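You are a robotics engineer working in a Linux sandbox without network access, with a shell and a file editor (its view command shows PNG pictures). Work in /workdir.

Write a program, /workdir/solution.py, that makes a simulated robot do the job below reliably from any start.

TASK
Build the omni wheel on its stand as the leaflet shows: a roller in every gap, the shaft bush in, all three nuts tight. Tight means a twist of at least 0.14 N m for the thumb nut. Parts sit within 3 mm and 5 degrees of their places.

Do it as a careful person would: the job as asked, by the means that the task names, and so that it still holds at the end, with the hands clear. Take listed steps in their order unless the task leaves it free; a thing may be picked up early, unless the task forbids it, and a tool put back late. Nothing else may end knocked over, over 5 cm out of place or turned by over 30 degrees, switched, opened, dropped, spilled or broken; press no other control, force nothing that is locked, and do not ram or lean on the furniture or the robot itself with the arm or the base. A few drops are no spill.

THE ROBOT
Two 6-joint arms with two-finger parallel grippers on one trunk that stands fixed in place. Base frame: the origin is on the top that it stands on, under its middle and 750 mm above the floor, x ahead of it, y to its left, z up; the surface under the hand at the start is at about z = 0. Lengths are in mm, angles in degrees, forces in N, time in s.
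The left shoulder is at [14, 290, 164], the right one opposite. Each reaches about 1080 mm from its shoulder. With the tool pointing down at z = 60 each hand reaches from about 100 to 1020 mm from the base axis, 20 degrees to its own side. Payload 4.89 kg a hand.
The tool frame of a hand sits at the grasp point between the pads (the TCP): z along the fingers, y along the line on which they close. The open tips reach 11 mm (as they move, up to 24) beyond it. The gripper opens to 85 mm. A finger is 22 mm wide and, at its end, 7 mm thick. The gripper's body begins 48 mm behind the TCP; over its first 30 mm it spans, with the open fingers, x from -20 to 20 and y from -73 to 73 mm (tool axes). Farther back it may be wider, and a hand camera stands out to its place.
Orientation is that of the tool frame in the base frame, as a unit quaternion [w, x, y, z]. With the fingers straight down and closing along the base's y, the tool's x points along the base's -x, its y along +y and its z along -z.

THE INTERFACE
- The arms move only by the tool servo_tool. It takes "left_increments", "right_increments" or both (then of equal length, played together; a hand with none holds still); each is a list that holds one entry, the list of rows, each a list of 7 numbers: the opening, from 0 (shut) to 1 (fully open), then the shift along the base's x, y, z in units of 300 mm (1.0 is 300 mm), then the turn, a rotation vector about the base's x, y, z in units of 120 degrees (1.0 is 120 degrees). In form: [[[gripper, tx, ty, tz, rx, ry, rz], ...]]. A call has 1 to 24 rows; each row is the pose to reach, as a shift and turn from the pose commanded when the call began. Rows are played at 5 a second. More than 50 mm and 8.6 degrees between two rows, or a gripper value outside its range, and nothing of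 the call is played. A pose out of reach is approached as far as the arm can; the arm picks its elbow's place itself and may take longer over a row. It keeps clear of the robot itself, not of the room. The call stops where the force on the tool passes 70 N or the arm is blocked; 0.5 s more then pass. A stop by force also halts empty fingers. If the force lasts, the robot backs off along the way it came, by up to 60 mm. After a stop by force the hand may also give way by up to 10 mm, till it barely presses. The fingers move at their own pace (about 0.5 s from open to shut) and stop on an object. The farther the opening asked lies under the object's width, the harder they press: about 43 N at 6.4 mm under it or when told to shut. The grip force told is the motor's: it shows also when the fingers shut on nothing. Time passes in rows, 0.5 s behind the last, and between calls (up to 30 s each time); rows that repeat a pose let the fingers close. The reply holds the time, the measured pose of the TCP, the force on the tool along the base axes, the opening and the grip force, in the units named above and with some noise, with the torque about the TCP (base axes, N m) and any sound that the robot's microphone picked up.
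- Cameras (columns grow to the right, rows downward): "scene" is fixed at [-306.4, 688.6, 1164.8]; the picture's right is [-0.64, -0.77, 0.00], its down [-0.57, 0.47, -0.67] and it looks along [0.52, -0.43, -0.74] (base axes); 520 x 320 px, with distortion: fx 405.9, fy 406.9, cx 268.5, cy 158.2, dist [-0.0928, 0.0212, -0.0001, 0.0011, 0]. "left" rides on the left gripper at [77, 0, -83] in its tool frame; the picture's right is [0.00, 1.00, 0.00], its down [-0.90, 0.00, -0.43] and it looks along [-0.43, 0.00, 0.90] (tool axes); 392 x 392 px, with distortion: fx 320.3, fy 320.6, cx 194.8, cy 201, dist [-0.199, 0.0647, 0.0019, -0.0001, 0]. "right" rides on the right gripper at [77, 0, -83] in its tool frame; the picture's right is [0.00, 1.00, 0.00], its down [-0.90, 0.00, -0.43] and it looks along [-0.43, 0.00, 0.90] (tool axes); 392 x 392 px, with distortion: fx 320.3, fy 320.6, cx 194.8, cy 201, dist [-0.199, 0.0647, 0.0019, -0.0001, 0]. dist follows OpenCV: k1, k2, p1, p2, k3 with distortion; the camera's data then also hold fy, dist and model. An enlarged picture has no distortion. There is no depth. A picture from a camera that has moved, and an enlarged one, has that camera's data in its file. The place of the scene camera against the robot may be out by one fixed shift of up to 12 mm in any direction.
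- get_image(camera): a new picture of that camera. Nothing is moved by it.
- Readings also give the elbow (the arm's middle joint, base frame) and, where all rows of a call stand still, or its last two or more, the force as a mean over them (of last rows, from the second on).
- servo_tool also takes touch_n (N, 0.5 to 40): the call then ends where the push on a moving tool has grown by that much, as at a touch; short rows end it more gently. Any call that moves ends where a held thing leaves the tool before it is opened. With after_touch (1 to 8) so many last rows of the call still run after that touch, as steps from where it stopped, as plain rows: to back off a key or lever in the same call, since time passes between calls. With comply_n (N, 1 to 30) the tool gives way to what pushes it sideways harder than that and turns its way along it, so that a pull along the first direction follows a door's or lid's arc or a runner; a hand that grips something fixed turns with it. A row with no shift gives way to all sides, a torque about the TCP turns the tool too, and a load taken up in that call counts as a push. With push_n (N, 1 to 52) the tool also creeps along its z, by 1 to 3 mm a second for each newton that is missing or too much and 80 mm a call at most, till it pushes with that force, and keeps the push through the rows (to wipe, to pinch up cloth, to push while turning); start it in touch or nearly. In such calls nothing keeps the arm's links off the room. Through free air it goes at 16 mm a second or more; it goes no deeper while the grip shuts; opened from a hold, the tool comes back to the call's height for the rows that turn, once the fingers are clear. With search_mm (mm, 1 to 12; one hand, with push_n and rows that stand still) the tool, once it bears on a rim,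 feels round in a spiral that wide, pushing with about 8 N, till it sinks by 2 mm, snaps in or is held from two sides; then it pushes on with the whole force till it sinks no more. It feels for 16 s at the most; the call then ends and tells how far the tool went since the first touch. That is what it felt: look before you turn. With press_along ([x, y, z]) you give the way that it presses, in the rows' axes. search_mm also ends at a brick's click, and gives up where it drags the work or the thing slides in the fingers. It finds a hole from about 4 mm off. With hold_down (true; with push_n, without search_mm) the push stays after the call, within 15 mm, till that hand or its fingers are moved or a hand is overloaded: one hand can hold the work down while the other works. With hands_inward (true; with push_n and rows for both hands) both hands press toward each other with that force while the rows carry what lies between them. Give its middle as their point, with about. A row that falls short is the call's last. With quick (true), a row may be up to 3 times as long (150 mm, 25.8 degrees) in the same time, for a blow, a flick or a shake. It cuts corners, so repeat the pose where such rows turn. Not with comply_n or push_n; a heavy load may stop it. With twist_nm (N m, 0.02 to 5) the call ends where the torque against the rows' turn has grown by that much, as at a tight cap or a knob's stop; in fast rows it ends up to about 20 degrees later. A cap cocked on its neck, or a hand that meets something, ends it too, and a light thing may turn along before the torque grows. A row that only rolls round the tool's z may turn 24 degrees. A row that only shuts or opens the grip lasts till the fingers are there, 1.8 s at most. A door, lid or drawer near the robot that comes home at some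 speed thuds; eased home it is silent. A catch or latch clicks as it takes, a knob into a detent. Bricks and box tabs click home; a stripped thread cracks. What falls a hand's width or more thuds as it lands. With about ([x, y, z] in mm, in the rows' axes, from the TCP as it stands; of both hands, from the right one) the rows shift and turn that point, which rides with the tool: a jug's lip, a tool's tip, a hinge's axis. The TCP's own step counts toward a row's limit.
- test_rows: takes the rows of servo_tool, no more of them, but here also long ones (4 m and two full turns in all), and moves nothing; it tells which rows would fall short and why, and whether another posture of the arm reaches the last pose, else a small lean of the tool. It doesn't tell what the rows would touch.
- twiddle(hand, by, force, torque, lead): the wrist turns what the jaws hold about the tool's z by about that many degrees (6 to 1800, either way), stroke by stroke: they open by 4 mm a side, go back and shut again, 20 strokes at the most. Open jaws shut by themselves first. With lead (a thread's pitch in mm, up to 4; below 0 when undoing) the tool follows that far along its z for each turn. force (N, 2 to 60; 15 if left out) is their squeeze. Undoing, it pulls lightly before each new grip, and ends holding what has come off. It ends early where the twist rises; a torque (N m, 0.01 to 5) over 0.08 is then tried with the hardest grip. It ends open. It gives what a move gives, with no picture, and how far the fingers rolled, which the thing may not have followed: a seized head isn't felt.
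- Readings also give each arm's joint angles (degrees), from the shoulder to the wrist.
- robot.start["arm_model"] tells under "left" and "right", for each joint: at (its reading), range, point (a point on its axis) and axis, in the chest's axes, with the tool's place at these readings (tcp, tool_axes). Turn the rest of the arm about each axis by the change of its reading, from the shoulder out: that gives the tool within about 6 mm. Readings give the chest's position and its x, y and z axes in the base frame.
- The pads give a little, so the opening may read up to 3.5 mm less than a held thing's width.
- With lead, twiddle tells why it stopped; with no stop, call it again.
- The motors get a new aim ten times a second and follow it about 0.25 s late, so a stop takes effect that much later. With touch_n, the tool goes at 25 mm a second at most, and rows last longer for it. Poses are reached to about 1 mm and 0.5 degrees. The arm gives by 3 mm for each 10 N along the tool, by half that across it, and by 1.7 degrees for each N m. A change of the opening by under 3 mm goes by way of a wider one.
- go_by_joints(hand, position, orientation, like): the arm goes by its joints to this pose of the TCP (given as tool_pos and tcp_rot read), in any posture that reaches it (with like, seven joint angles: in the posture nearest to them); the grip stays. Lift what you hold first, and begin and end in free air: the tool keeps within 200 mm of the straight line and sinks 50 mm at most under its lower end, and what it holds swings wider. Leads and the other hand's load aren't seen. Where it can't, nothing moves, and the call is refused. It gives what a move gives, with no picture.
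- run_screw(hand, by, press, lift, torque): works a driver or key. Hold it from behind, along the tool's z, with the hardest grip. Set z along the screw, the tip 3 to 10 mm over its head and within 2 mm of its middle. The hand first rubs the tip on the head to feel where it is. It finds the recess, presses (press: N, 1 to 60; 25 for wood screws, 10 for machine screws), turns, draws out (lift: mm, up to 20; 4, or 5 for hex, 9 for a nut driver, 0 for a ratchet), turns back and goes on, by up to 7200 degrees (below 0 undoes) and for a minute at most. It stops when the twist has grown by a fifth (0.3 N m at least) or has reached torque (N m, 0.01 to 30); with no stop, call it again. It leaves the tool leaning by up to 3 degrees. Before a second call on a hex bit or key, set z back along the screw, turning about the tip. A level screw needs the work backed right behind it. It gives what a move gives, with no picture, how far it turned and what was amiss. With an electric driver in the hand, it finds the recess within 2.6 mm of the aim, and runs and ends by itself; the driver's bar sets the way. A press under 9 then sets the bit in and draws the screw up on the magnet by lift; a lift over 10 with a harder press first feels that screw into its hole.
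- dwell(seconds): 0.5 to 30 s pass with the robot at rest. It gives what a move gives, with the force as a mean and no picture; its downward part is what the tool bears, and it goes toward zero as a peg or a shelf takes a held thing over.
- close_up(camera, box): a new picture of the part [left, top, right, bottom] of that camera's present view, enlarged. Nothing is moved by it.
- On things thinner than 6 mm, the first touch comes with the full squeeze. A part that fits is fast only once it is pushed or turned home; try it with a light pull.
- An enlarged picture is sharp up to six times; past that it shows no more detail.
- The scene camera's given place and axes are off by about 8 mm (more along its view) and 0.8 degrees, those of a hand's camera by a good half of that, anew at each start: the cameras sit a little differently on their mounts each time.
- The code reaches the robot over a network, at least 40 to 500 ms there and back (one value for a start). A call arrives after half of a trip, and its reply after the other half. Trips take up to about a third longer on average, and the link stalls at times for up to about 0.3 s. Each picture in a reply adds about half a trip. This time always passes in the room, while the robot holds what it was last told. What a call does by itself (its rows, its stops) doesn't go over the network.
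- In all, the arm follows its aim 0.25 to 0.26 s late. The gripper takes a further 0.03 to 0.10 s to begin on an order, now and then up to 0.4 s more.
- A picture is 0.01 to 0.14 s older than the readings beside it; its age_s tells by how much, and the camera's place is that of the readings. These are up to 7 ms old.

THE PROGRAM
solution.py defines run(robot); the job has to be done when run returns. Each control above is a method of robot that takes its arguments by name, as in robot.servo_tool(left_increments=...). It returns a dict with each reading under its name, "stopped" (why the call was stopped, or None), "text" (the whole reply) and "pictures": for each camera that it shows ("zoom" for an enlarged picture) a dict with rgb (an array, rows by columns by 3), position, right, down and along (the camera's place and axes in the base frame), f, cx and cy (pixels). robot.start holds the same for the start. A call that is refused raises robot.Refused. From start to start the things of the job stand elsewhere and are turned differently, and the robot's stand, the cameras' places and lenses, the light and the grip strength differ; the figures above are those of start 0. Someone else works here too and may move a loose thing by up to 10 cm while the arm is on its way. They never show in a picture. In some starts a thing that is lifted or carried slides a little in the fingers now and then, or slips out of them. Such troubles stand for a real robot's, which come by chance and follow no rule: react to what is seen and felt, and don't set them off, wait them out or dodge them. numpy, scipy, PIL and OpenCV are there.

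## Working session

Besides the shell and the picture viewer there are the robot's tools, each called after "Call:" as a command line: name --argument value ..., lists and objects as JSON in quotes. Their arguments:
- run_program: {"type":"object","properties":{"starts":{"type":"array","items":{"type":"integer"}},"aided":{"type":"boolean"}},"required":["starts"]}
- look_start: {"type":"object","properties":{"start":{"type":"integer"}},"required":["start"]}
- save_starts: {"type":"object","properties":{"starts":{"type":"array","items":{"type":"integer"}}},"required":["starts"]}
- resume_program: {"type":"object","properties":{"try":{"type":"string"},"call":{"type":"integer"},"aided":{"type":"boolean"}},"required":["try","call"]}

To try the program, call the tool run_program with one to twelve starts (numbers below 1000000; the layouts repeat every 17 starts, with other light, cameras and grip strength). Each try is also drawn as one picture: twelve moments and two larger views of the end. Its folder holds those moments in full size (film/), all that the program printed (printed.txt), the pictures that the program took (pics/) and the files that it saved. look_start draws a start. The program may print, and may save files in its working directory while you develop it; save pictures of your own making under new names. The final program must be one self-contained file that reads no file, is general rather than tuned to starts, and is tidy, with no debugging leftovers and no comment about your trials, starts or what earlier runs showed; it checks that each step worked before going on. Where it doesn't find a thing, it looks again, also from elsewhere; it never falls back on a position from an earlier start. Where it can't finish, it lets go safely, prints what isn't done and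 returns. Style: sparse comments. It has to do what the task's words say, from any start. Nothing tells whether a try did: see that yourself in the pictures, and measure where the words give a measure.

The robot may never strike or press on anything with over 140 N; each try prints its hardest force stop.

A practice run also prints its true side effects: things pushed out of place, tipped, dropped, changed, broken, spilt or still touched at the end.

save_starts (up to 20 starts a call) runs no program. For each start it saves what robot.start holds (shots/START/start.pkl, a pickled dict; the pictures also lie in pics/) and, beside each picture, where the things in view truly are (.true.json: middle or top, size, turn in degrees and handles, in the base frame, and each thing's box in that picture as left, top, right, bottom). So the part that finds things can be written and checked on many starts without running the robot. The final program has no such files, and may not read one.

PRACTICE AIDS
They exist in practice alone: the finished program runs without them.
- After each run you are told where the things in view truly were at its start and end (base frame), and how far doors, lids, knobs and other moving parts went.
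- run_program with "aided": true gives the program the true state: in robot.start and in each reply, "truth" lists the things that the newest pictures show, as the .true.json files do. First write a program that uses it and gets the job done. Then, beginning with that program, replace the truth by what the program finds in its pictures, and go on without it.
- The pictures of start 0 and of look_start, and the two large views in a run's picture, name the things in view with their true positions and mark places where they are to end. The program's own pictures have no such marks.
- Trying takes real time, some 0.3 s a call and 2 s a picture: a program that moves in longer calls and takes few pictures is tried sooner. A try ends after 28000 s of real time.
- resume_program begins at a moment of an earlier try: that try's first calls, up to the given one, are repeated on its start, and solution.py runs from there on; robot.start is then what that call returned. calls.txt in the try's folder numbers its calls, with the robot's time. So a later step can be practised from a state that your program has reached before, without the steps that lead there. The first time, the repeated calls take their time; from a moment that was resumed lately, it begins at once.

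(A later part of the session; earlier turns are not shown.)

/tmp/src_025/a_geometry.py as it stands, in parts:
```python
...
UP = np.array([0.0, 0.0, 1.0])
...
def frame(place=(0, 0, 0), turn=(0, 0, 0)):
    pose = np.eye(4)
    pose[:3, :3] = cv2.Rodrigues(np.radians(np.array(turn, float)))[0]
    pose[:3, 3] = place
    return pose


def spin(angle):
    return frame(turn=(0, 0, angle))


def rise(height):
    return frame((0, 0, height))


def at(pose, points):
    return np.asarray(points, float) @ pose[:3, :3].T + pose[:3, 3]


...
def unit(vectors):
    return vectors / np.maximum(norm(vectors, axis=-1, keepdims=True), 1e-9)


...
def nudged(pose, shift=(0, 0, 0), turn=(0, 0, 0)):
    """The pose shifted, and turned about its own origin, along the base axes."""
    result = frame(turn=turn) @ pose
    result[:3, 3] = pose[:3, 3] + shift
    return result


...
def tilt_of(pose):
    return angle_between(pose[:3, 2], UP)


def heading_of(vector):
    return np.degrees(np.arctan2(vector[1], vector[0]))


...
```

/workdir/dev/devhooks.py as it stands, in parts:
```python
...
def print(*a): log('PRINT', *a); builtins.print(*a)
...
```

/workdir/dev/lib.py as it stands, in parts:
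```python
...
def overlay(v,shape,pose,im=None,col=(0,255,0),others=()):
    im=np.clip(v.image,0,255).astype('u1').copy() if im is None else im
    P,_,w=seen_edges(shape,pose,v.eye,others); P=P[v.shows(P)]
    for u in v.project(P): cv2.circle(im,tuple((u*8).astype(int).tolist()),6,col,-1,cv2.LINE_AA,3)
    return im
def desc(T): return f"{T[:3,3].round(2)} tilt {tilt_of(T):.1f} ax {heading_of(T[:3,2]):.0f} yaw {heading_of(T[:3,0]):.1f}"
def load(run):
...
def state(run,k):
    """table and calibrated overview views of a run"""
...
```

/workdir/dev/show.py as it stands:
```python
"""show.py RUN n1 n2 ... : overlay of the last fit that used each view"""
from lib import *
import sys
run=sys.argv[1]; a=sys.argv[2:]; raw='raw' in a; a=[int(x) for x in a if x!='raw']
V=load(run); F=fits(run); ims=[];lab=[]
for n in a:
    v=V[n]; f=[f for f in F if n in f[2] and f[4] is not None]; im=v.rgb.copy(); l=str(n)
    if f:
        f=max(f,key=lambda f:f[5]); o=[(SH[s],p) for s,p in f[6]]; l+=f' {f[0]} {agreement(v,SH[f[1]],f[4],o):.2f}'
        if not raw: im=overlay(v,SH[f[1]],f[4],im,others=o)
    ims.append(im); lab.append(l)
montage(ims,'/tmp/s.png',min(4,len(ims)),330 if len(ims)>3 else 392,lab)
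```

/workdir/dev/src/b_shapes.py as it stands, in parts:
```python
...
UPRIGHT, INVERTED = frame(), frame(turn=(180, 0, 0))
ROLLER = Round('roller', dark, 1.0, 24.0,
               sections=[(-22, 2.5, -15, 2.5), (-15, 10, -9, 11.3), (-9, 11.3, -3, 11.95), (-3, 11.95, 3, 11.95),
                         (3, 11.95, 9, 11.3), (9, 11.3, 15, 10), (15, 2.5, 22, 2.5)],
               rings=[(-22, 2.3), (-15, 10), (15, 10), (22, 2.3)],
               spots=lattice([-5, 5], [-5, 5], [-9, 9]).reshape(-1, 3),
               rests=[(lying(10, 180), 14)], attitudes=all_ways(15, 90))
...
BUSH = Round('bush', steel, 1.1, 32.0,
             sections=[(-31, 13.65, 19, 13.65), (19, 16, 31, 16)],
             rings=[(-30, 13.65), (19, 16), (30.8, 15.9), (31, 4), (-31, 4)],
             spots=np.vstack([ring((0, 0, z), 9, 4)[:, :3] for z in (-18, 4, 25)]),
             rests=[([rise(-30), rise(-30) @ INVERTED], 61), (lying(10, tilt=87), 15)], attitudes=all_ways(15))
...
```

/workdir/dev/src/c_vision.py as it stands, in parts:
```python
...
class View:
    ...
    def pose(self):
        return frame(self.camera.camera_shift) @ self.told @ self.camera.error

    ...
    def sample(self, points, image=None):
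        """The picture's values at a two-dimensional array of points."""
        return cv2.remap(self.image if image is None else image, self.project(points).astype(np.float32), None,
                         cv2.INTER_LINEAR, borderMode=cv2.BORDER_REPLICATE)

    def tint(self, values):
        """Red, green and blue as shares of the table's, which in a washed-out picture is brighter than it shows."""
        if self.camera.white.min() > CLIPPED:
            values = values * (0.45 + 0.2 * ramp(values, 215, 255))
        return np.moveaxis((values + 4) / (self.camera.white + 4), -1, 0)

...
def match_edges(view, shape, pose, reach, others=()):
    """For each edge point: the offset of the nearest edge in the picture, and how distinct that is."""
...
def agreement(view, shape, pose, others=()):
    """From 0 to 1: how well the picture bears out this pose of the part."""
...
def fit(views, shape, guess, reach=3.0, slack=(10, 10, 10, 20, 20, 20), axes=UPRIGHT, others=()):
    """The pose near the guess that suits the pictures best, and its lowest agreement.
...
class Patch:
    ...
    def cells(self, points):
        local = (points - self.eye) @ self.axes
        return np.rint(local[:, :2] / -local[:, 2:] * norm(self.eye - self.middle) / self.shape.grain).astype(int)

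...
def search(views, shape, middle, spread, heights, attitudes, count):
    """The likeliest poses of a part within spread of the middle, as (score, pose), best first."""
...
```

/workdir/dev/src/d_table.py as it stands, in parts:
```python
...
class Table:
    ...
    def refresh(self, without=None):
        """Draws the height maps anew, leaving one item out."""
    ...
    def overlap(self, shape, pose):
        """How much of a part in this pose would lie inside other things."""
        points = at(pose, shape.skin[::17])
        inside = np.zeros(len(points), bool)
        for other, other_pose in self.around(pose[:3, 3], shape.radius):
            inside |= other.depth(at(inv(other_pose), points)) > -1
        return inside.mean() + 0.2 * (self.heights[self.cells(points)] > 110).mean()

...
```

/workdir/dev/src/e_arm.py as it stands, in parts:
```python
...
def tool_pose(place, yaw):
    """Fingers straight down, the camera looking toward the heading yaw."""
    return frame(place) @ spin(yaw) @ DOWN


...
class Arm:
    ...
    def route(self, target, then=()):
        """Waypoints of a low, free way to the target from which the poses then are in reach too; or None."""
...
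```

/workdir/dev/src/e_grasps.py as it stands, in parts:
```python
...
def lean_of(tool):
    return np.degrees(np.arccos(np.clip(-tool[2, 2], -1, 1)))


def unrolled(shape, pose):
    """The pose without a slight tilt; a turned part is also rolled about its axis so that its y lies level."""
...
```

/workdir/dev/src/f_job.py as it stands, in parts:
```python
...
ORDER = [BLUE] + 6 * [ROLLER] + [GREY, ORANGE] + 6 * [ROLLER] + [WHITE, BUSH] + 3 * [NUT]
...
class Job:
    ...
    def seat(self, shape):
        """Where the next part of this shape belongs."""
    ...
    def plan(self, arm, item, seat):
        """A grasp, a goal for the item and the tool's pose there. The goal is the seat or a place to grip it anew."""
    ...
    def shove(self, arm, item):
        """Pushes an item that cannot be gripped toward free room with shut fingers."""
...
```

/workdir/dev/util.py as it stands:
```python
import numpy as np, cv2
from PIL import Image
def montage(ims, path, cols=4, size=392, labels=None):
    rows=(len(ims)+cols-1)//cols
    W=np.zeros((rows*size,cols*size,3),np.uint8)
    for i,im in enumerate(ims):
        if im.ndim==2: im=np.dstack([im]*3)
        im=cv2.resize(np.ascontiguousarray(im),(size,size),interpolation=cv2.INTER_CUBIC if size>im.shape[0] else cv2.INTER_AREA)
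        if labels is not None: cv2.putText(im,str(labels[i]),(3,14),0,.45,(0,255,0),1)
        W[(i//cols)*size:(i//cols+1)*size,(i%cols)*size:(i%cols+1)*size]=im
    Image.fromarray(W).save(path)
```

```bash
cd /workdir/dev; cat > t25.py <<'E'
from lib import *
t,V,O,st=state('032_start83',17)
g=frame((548,-385,15))@frame(turn=(0,87,0))
ims=[]
for ns in ((609,612),(615,618),(741,744)):
    vs=[V[n] for n in ns]
    p,s=fit(vs,BUSH,g,3)
    print(desc(p),s)
    for v in vs:
        _,_,w,o,d=match_edges(v,BUSH,p,0.8)
        sp=at(p,BUSH.spots); c=v.tint(v.sample(sp[None]))
        print('  ',v.n,agreement(v,BUSH,p),(w*d).sum()/w.sum(),BUSH.colour(*c).mean(),v.camera.white)
        ims.append(overlay(v,BUSH,p))
    for place,spread in (((546.5,-393.5,21.6),30),((548,-385,15),10)):
        place=np.array(place)
        heights = place[2] + np.arange(-12, 13, 3) if spread==10 else np.arange(8,62,4)
        F=search(vs,BUSH,place,spread,heights,BUSH.attitudes,400)
        print('   search',spread,[(round(float(s),2),desc(p),round(t.overlap(BUSH,p),2)) for s,p in F[:4]])
montage(ims,'/tmp/s.png',3,392)
E
python3 t25.py
```

```text
[ 547.07 -385.43   14.82] tilt 87.1 ax -0 yaw -11.6 0.6807875577397907
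   609 0.7515175638116262 0.8097330109970022 1.0 [170.91 158.15 143.22]
   612 0.6807875577397907 0.7587767489792892 1.0 [170.91 158.15 143.22]
   search 30 [(0.48, '[ 548.4 -380.6   12. ] tilt 90.0 ax 0 yaw 0.0', np.float64(0.0)), (0.47, '[ 548.4 -392.7   16. ] tilt 90.0 ax 0 yaw 0.0', np.float64(0.0)), (0.43, '[ 548.4 -379.5    8. ] tilt 105.0 ax 0 yaw 180.0', np.float64(0.0)), (0.43, '[ 545.1 -392.7   16. ] tilt 90.0 ax 180 yaw 180.0', np.float64(0.0))]
   search 10 [(0.53, '[ 546.8 -385.1   15. ] tilt 90.0 ax 0 yaw 0.0', np.float64(0.0)), (0.45, '[ 546.8 -385.1    9. ] tilt 90.0 ax 180 yaw 180.0', np.float64(0.0)), (0.43, '[ 550.1 -380.7    3. ] tilt 75.0 ax 0 yaw 0.0', np.float64(0.0)), (0.41, '[ 549.  -390.6   18. ] tilt 105.0 ax 172 yaw -7.8', np.float64(0.0))]
[ 546.93 -385.36   14.73] tilt 87.2 ax -0 yaw -11.6 0.6956606423433314
   615 0.7551413285305913 0.8270942029686742 1.0 [170.91 158.15 143.22]
   618 0.6956606423433314 0.787584344565068 1.0 [170.91 158.15 143.22]
   search 30 [(0.5, '[ 548.4 -379.5    8. ] tilt 90.0 ax 0 yaw 0.0', np.float64(0.0)), (0.43, '[ 545.1 -379.5    8. ] tilt 105.0 ax 0 yaw 180.0', np.float64(0.0)), (0.42, '[ 548.4 -381.7    8. ] tilt 75.0 ax 0 yaw 0.0', np.float64(0.0)), (0.41, '[ 547.3 -379.5    8. ] tilt 90.0 ax 180 yaw 180.0', np.float64(0.0))]
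   search 10 [(0.54, '[ 546.8 -385.1   15. ] tilt 90.0 ax 0 yaw 0.0', np.float64(0.0)), (0.49, '[ 545.7 -392.8   18. ] tilt 90.0 ax 0 yaw 0.0', np.float64(0.0)), (0.44, '[ 546.8 -385.1    9. ] tilt 90.0 ax 180 yaw 180.0', np.float64(0.0)), (0.42, '[ 550.1 -385.1   12. ] tilt 75.0 ax 0 yaw 0.0', np.float64(0.0))]
[ 547.01 -385.7    16.05] tilt 86.5 ax -0 yaw -11.1 0.5836130459026337
   741 0.72718568507654 0.7911577795752636 1.0 [170.91 158.15 143.22]
   744 0.5836130459026337 0.6890369576216694 1.0 [170.91 158.15 143.22]
   search 30 [(0.47, '[ 548.4 -381.7    8. ] tilt 90.0 ax 0 yaw 0.0', np.float64(0.0)), (0.45, '[ 548.4 -380.6    8. ] tilt 75.0 ax 0 yaw 0.0', np.float64(0.0)), (0.42, '[ 548.4 -380.6    8. ] tilt 105.0 ax 0 yaw 180.0', np.float64(0.0)), (0.41, '[ 558.3 -380.6    8. ] tilt 90.0 ax 0 yaw 0.0', np.float64(0.0))]
   search 10 [(0.46, '[ 545.7 -391.7   18. ] tilt 90.0 ax 0 yaw 0.0', np.float64(0.0)), (0.42, '[ 552.3 -380.7    6. ] tilt 75.0 ax 0 yaw 0.0', np.float64(0.0)), (0.39, '[ 550.1 -380.7   12. ] tilt 105.0 ax 0 yaw 180.0', np.float64(0.0)), (0.39, '[ 542.4 -392.8   24. ] tilt 105.0 ax 0 yaw 180.0', np.float64(0.0))]
```

View /tmp/s.png

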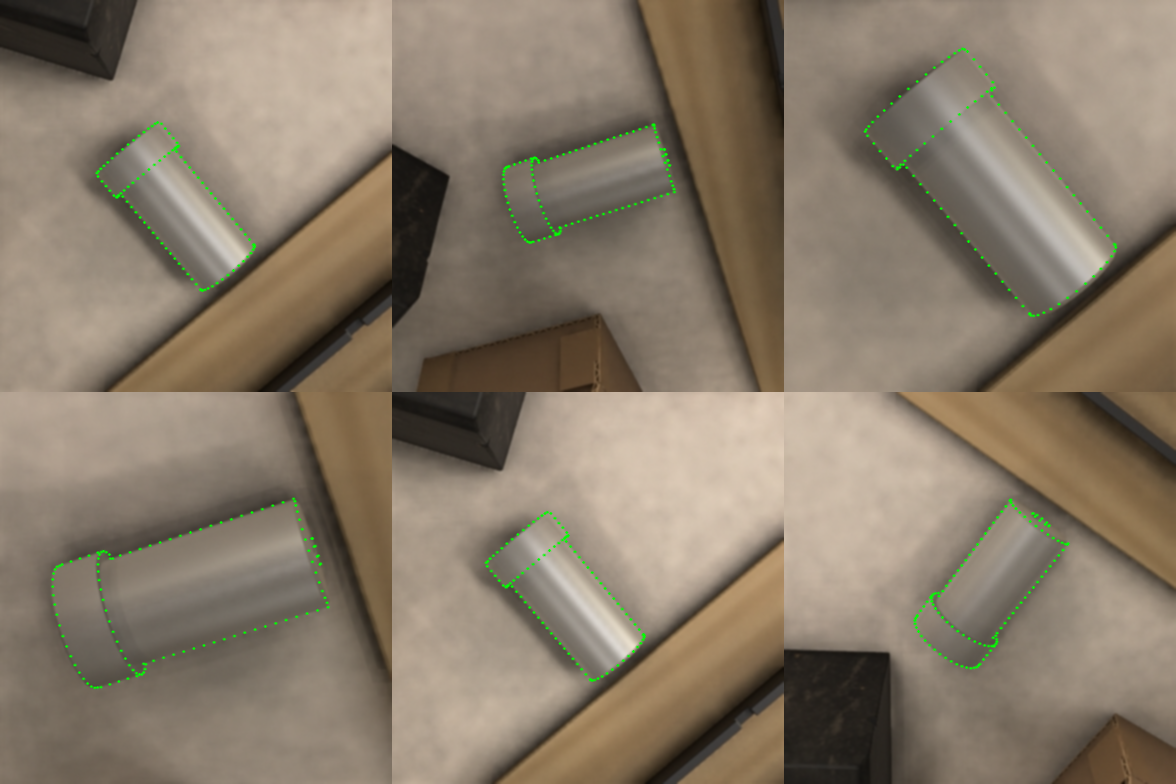

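```bash
cd /workdir/dev; sed -n 317,331p ../runs/032_start90/log.txt | cut -c1-200; cat t14.py; python3 show.py 032_start90 678 684 690 693 696 713 716 722 raw
```

```text
[887 1098s] PRINT nut: it can be neither gripped nor pushed; trying again
[893 1105s]   examine right nut [ 482.6 -253.    15.3] 10 [890, 893] -> [ 482.67 -252.95   15.16] tilt 1.8 ax -173 yaw 120.0 score 0.87
[893 1105s]   plan NONE
[893 1105s]   LOOK ROUND
[902 1114s]   plan NONE
[902 1114s]   SHOVE
[913 1128s]   examine right nut [ 483.2 -285.3   20. ] 45 [910, 913] -> [ 483.06 -288.65   15.88] tilt 3.3 ax 139 yaw 120.2 score 0.76
[919 1135s]   examine right nut [ 483.1 -288.7   15.9] 10 [916, 919] -> [ 482.71 -288.07   15.26] tilt 0.9 ax -154 yaw 60.1 score 0.87
[919 1135s]   plan NONE
[919 1135s]   LOOK ROUND
[928 1144s]   plan NONE
[928 1144s]   SHOVE
[928 1144s] PRINT nut: it can be neither gripped nor pushed; trying again
[928 1144s] PRINT Not finished: the nut could not be fitted. Still to do: nut, nut, nut.
[930 1146s] END real 1419
from lib import *
import sys
class R:
    Refused=KeyError; start=pickle.load(open('../shots/5/start.pkl','rb'))
    def test_rows(s,**k): return {'text':'ok'}
t,V,O,st=state(os.environ.get('RUN','018_start22'),int(sys.argv[1])); job=Job(R()); job.table=job.scout.table=t; job.scout.stand=st['stand']
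for a in job.arms: a.table=t
item=[i for i in t.loose if i.shape is ORDER[len(t.built)-1]][0]; S=item.shape; seat=job.seat(S); t.refresh(item)
rng=np.random.default_rng(int(sys.argv[3]) if len(sys.argv)>3 else 0); n=0
while n<int(sys.argv[2]):
    att=[UPRIGHT,INVERTED,0,0,0][rng.integers(5)]
    if np.isscalar(att) or S is ROLLER: att=spin(rng.uniform(0,360))@frame(turn=(0,88 if S is BUSH else 90,0))
    p=np.array([rng.uniform(170,560),rng.uniform(-540,150),0]); pts=at(frame(p)@att,S.skin); h=t.heights[t.cells(pts)]
    if h.max()>12: continue
    n+=1; p[2]=(h-pts[:,2]).max(); item.pose=frame(p)@att; item.place=p; out=[]; d=desc(item.pose); t0=time.time()
    for k in range(5):
        arm=job.arms[int(item.place[1]<st['stand'][1,3]+100)]; arm.aim=arm.pose=tool_pose((400,arm.sign*250,200),0)
        pl=job.plan(arm,item,seat)
        if pl is None:
            def go(target,then): 
                if arm.route(target,then) is None: return False
                raise StopIteration(then)
            arm.go=go
            try: job.shove(arm,item)
            except Again: out.append('NONE'); break
            except StopIteration as e:
                a,b=e.args[0]; w=unit((b-a)[:3,3]); out.append(f'shove({heading_of(w):.0f},z{a[2,3]-23.8:.0f})'); q=nudged(item.pose,35*w); pts=at(q,S.skin); item.pose=nudged(q,(t.heights[t.cells(pts)]-pts[:,2]).max()*UP); item.place=item.pose[:3,3]; continue
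        g,goal,tool=pl; out.append(f"{'seat' if goal is seat else round(tilt_of(goal))}({lean_of(item.pose@g.tool):.0f},{lean_of(tool):.0f},c{g.cost:.0f})")
        if goal is seat: break
        item.pose=unrolled(S,rise(-2.5)@goal); item.place=item.pose[:3,3]
    print(p.round(),round(tilt_of(att)),round(heading_of(att[:3,2])),*out,f'{time.time()-t0:.0f}s')
```

View /tmp/s.png

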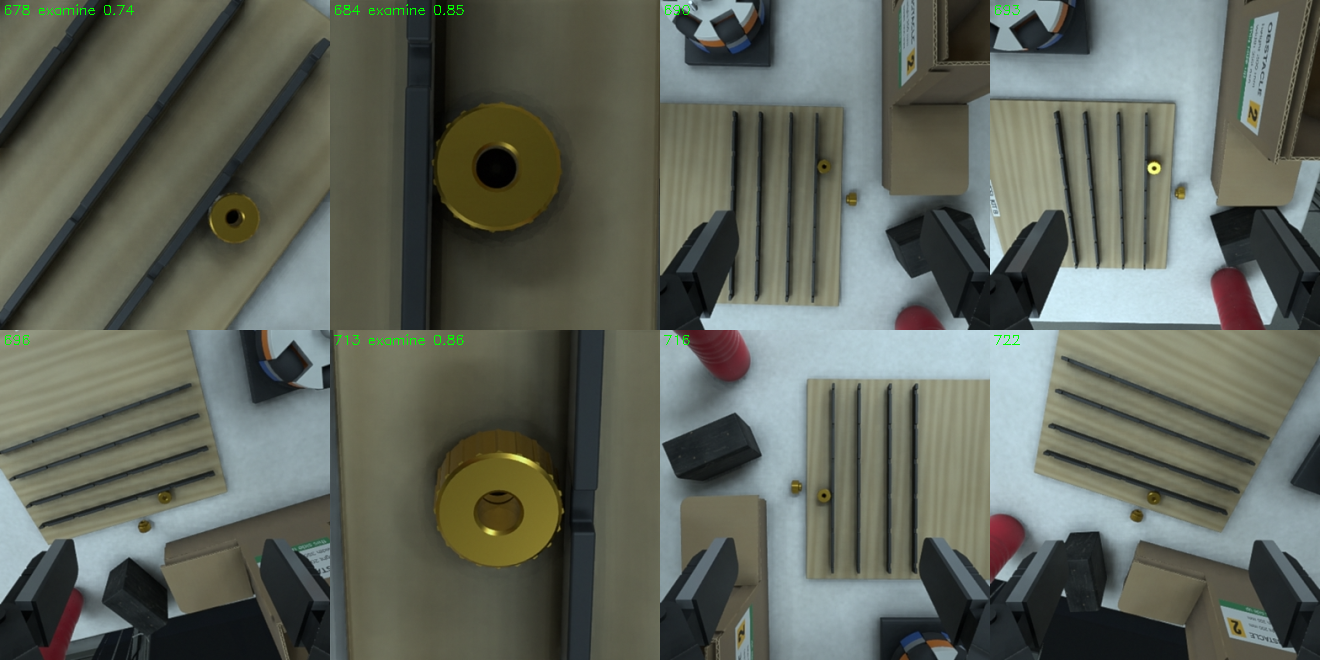

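```bash
cd /workdir/dev; cp -r src /tmp/src_032; cat ed.py; nproc; cat > t26.py <<'E'
"""planner stress: parts pushed hard against obstacles. RUN=.. t26.py STEP N seed"""
from lib import *
import sys
class R:
    Refused=KeyError; start=pickle.load(open('../shots/5/start.pkl','rb'))
    def test_rows(s,**k): return {'text':'ok'}
t,V,O,st=state(os.environ.get('RUN','032_start90'),int(sys.argv[1])); job=Job(R()); job.table=job.scout.table=t; job.scout.stand=st['stand']
for a in job.arms: a.table=t
item=[i for i in t.loose if i.shape is ORDER[len(t.built)-1]][0]; S=item.shape; seat=job.seat(S); t.refresh(item)
H=cv2.erode(t.heights,np.ones((2,2)))
rng=np.random.default_rng(int(sys.argv[3]) if len(sys.argv)>3 else 0); n=0
def rest(T):
    pts=at(T,S.skin); return nudged(T,(H[t.cells(pts)]-pts[:,2]).max()*UP)
def slide(T,w,far):
    for k in range(int(far*2)):
        Q=rest(nudged(T,0.5*w))
        if Q[2,3]>T[2,3]+0.8: return T,True
        T=Q
    return T,False
while n<int(sys.argv[2]):
    att=[UPRIGHT,INVERTED,0,0,0][rng.integers(5)]
    if np.isscalar(att) or S is ROLLER: att=spin(rng.uniform(0,360))@frame(turn=(0,88 if S is BUSH else 90,0))
    p=np.array([rng.uniform(200,540),rng.uniform(-520,50),0]); pts=at(frame(p)@att,S.skin); h=H[t.cells(pts)]
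    if h.max()>12: continue
    T,hit=slide(rest(frame(p)@att),spin(rng.uniform(0,360))[:3,0],25)
    if not hit: continue
    n+=1; p=T[:3,3]; item.pose=unrolled(S,T); item.place=p; out=[]; t0=time.time()
    for k in range(7):
        arm=job.arms[int(item.place[1]<st['stand'][1,3]+100)]; arm.aim=arm.pose=tool_pose((400,arm.sign*250,200),0)
        pl=job.plan(arm,item,seat)
        if pl is None:
            def go(target,then): 
                if arm.route(target,then) is None: return False
                raise StopIteration(then)
            arm.go=go
            try: job.shove(arm,item)
            except Again: out.append('NONE'); break
            except StopIteration as e:
                a,b=e.args[0]; w=unit((b-a)[:3,3]); out.append(f'shove({heading_of(w):.0f},z{a[2,3]-23.8:.0f})'); item.pose=rest(nudged(item.pose,35*w)); item.place=item.pose[:3,3]; continue
        g,goal,tool=pl; out.append(f"{'seat' if goal is seat else round(tilt_of(goal))}({lean_of(item.pose@g.tool):.0f},{lean_of(tool):.0f},c{g.cost:.0f})")
        if goal is seat: break
        item.pose=unrolled(S,rise(-2.5)@goal); item.place=item.pose[:3,3]
    else: out.append('ENDLESS')
    print(S.name,p.round(),round(tilt_of(att)),round(heading_of(att[:3,2])),*out,f'{time.time()-t0:.0f}s',flush=True)
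E
export OMP_NUM_THREADS=1 OPENBLAS_NUM_THREADS=1
(timeout 500 python3 t26.py 18 30 0 > /tmp/a1 &  timeout 500 python3 t26.py 10 30 0 > /tmp/a2 & timeout 500 python3 t26.py 17 20 0 > /tmp/a3 & wait); cat /tmp/a1 /tmp/a2 /tmp/a3 | grep -c . ; grep -h "shove\|NONE" /tmp/a1 /tmp/a2 /tmp/a3
```

```text
def sub(p,a,b):
    s=open(p).read(); assert s.count(a)==1,(p,a,s.count(a)); open(p,'w').write(s.replace(a,b))
def between(p,a,b,new):
    s=open(p).read(); i=s.index(a); j=s.index(b,i) if b else len(s); open(p,'w').write(s[:i]+new+s[j:])
A,B,C,D,Ea,Eg,F=['/workdir/dev/src/'+n+'.py' for n in 'a_geometry b_shapes c_vision d_table e_arm e_grasps f_job'.split()]
2
80
nut [ 396. -352.   17.] 90 33 shove(75,z25) shove(90,z17) shove(-90,z17) shove(90,z17) shove(-90,z17) shove(90,z17) shove(-90,z17) ENDLESS 2s
nut [ 482. -158.   17.] 90 25 shove(30,z25) 90(0,0,c2) 0(45,45,c5) seat(0,0,c3) 9s
nut [ 374. -287.   15.] 180 -90 NONE 0s
nut [ 444. -277.   17.] 90 141 shove(-90,z17) shove(90,z17) shove(-90,z17) shove(90,z17) shove(-90,z17) shove(90,z17) shove(-90,z17) ENDLESS 2s
nut [ 374. -368.   15.] 180 -90 NONE 0s
nut [ 421. -415.   17.] 90 6 shove(-120,z25) 90(15,0,c12) 0(45,45,c5) seat(0,0,c3) 10s
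nut [ 420. -399.   15.] 0 0 NONE 0s
nut [ 399. -319.   17.] 90 -135 shove(90,z17) shove(-90,z17) shove(90,z17) shove(-90,z17) shove(90,z17) shove(-90,z17) shove(90,z17) ENDLESS 2s
nut [ 397. -162.   15.] 180 -90 shove(-90,z19) shove(90,z19) shove(-90,z19) shove(90,z19) shove(-90,z19) shove(90,z19) shove(-90,z19) ENDLESS 2s
nut [ 520. -176.    9.] 90 -37 shove(-60,z10) 90(45,45,c3) 0(45,45,c5) seat(0,0,c3) 10s
nut [ 374. -410.   17.] 90 156 shove(-105,z25) 90(0,0,c12) 0(45,45,c5) seat(0,0,c3) 10s
nut [ 402. -114.    9.] 90 31 shove(15,z9) 90(0,0,c30) 0(45,45,c5) seat(0,0,c3) 10s
nut [ 458. -365.   15.] 0 0 NONE 0s
nut [ 420. -406.   17.] 90 -156 shove(-105,z25) 90(0,0,c2) 0(45,45,c5) seat(0,0,c3) 11s
roller [ 206. -311.   18.] 90 -61 NONE 1s
roller [550.  25.  11.] 90 142 NONE 0s
roller [ 325. -401.   19.] 90 -36 shove(-105,z25) seat(0,0,c0) 1s
```

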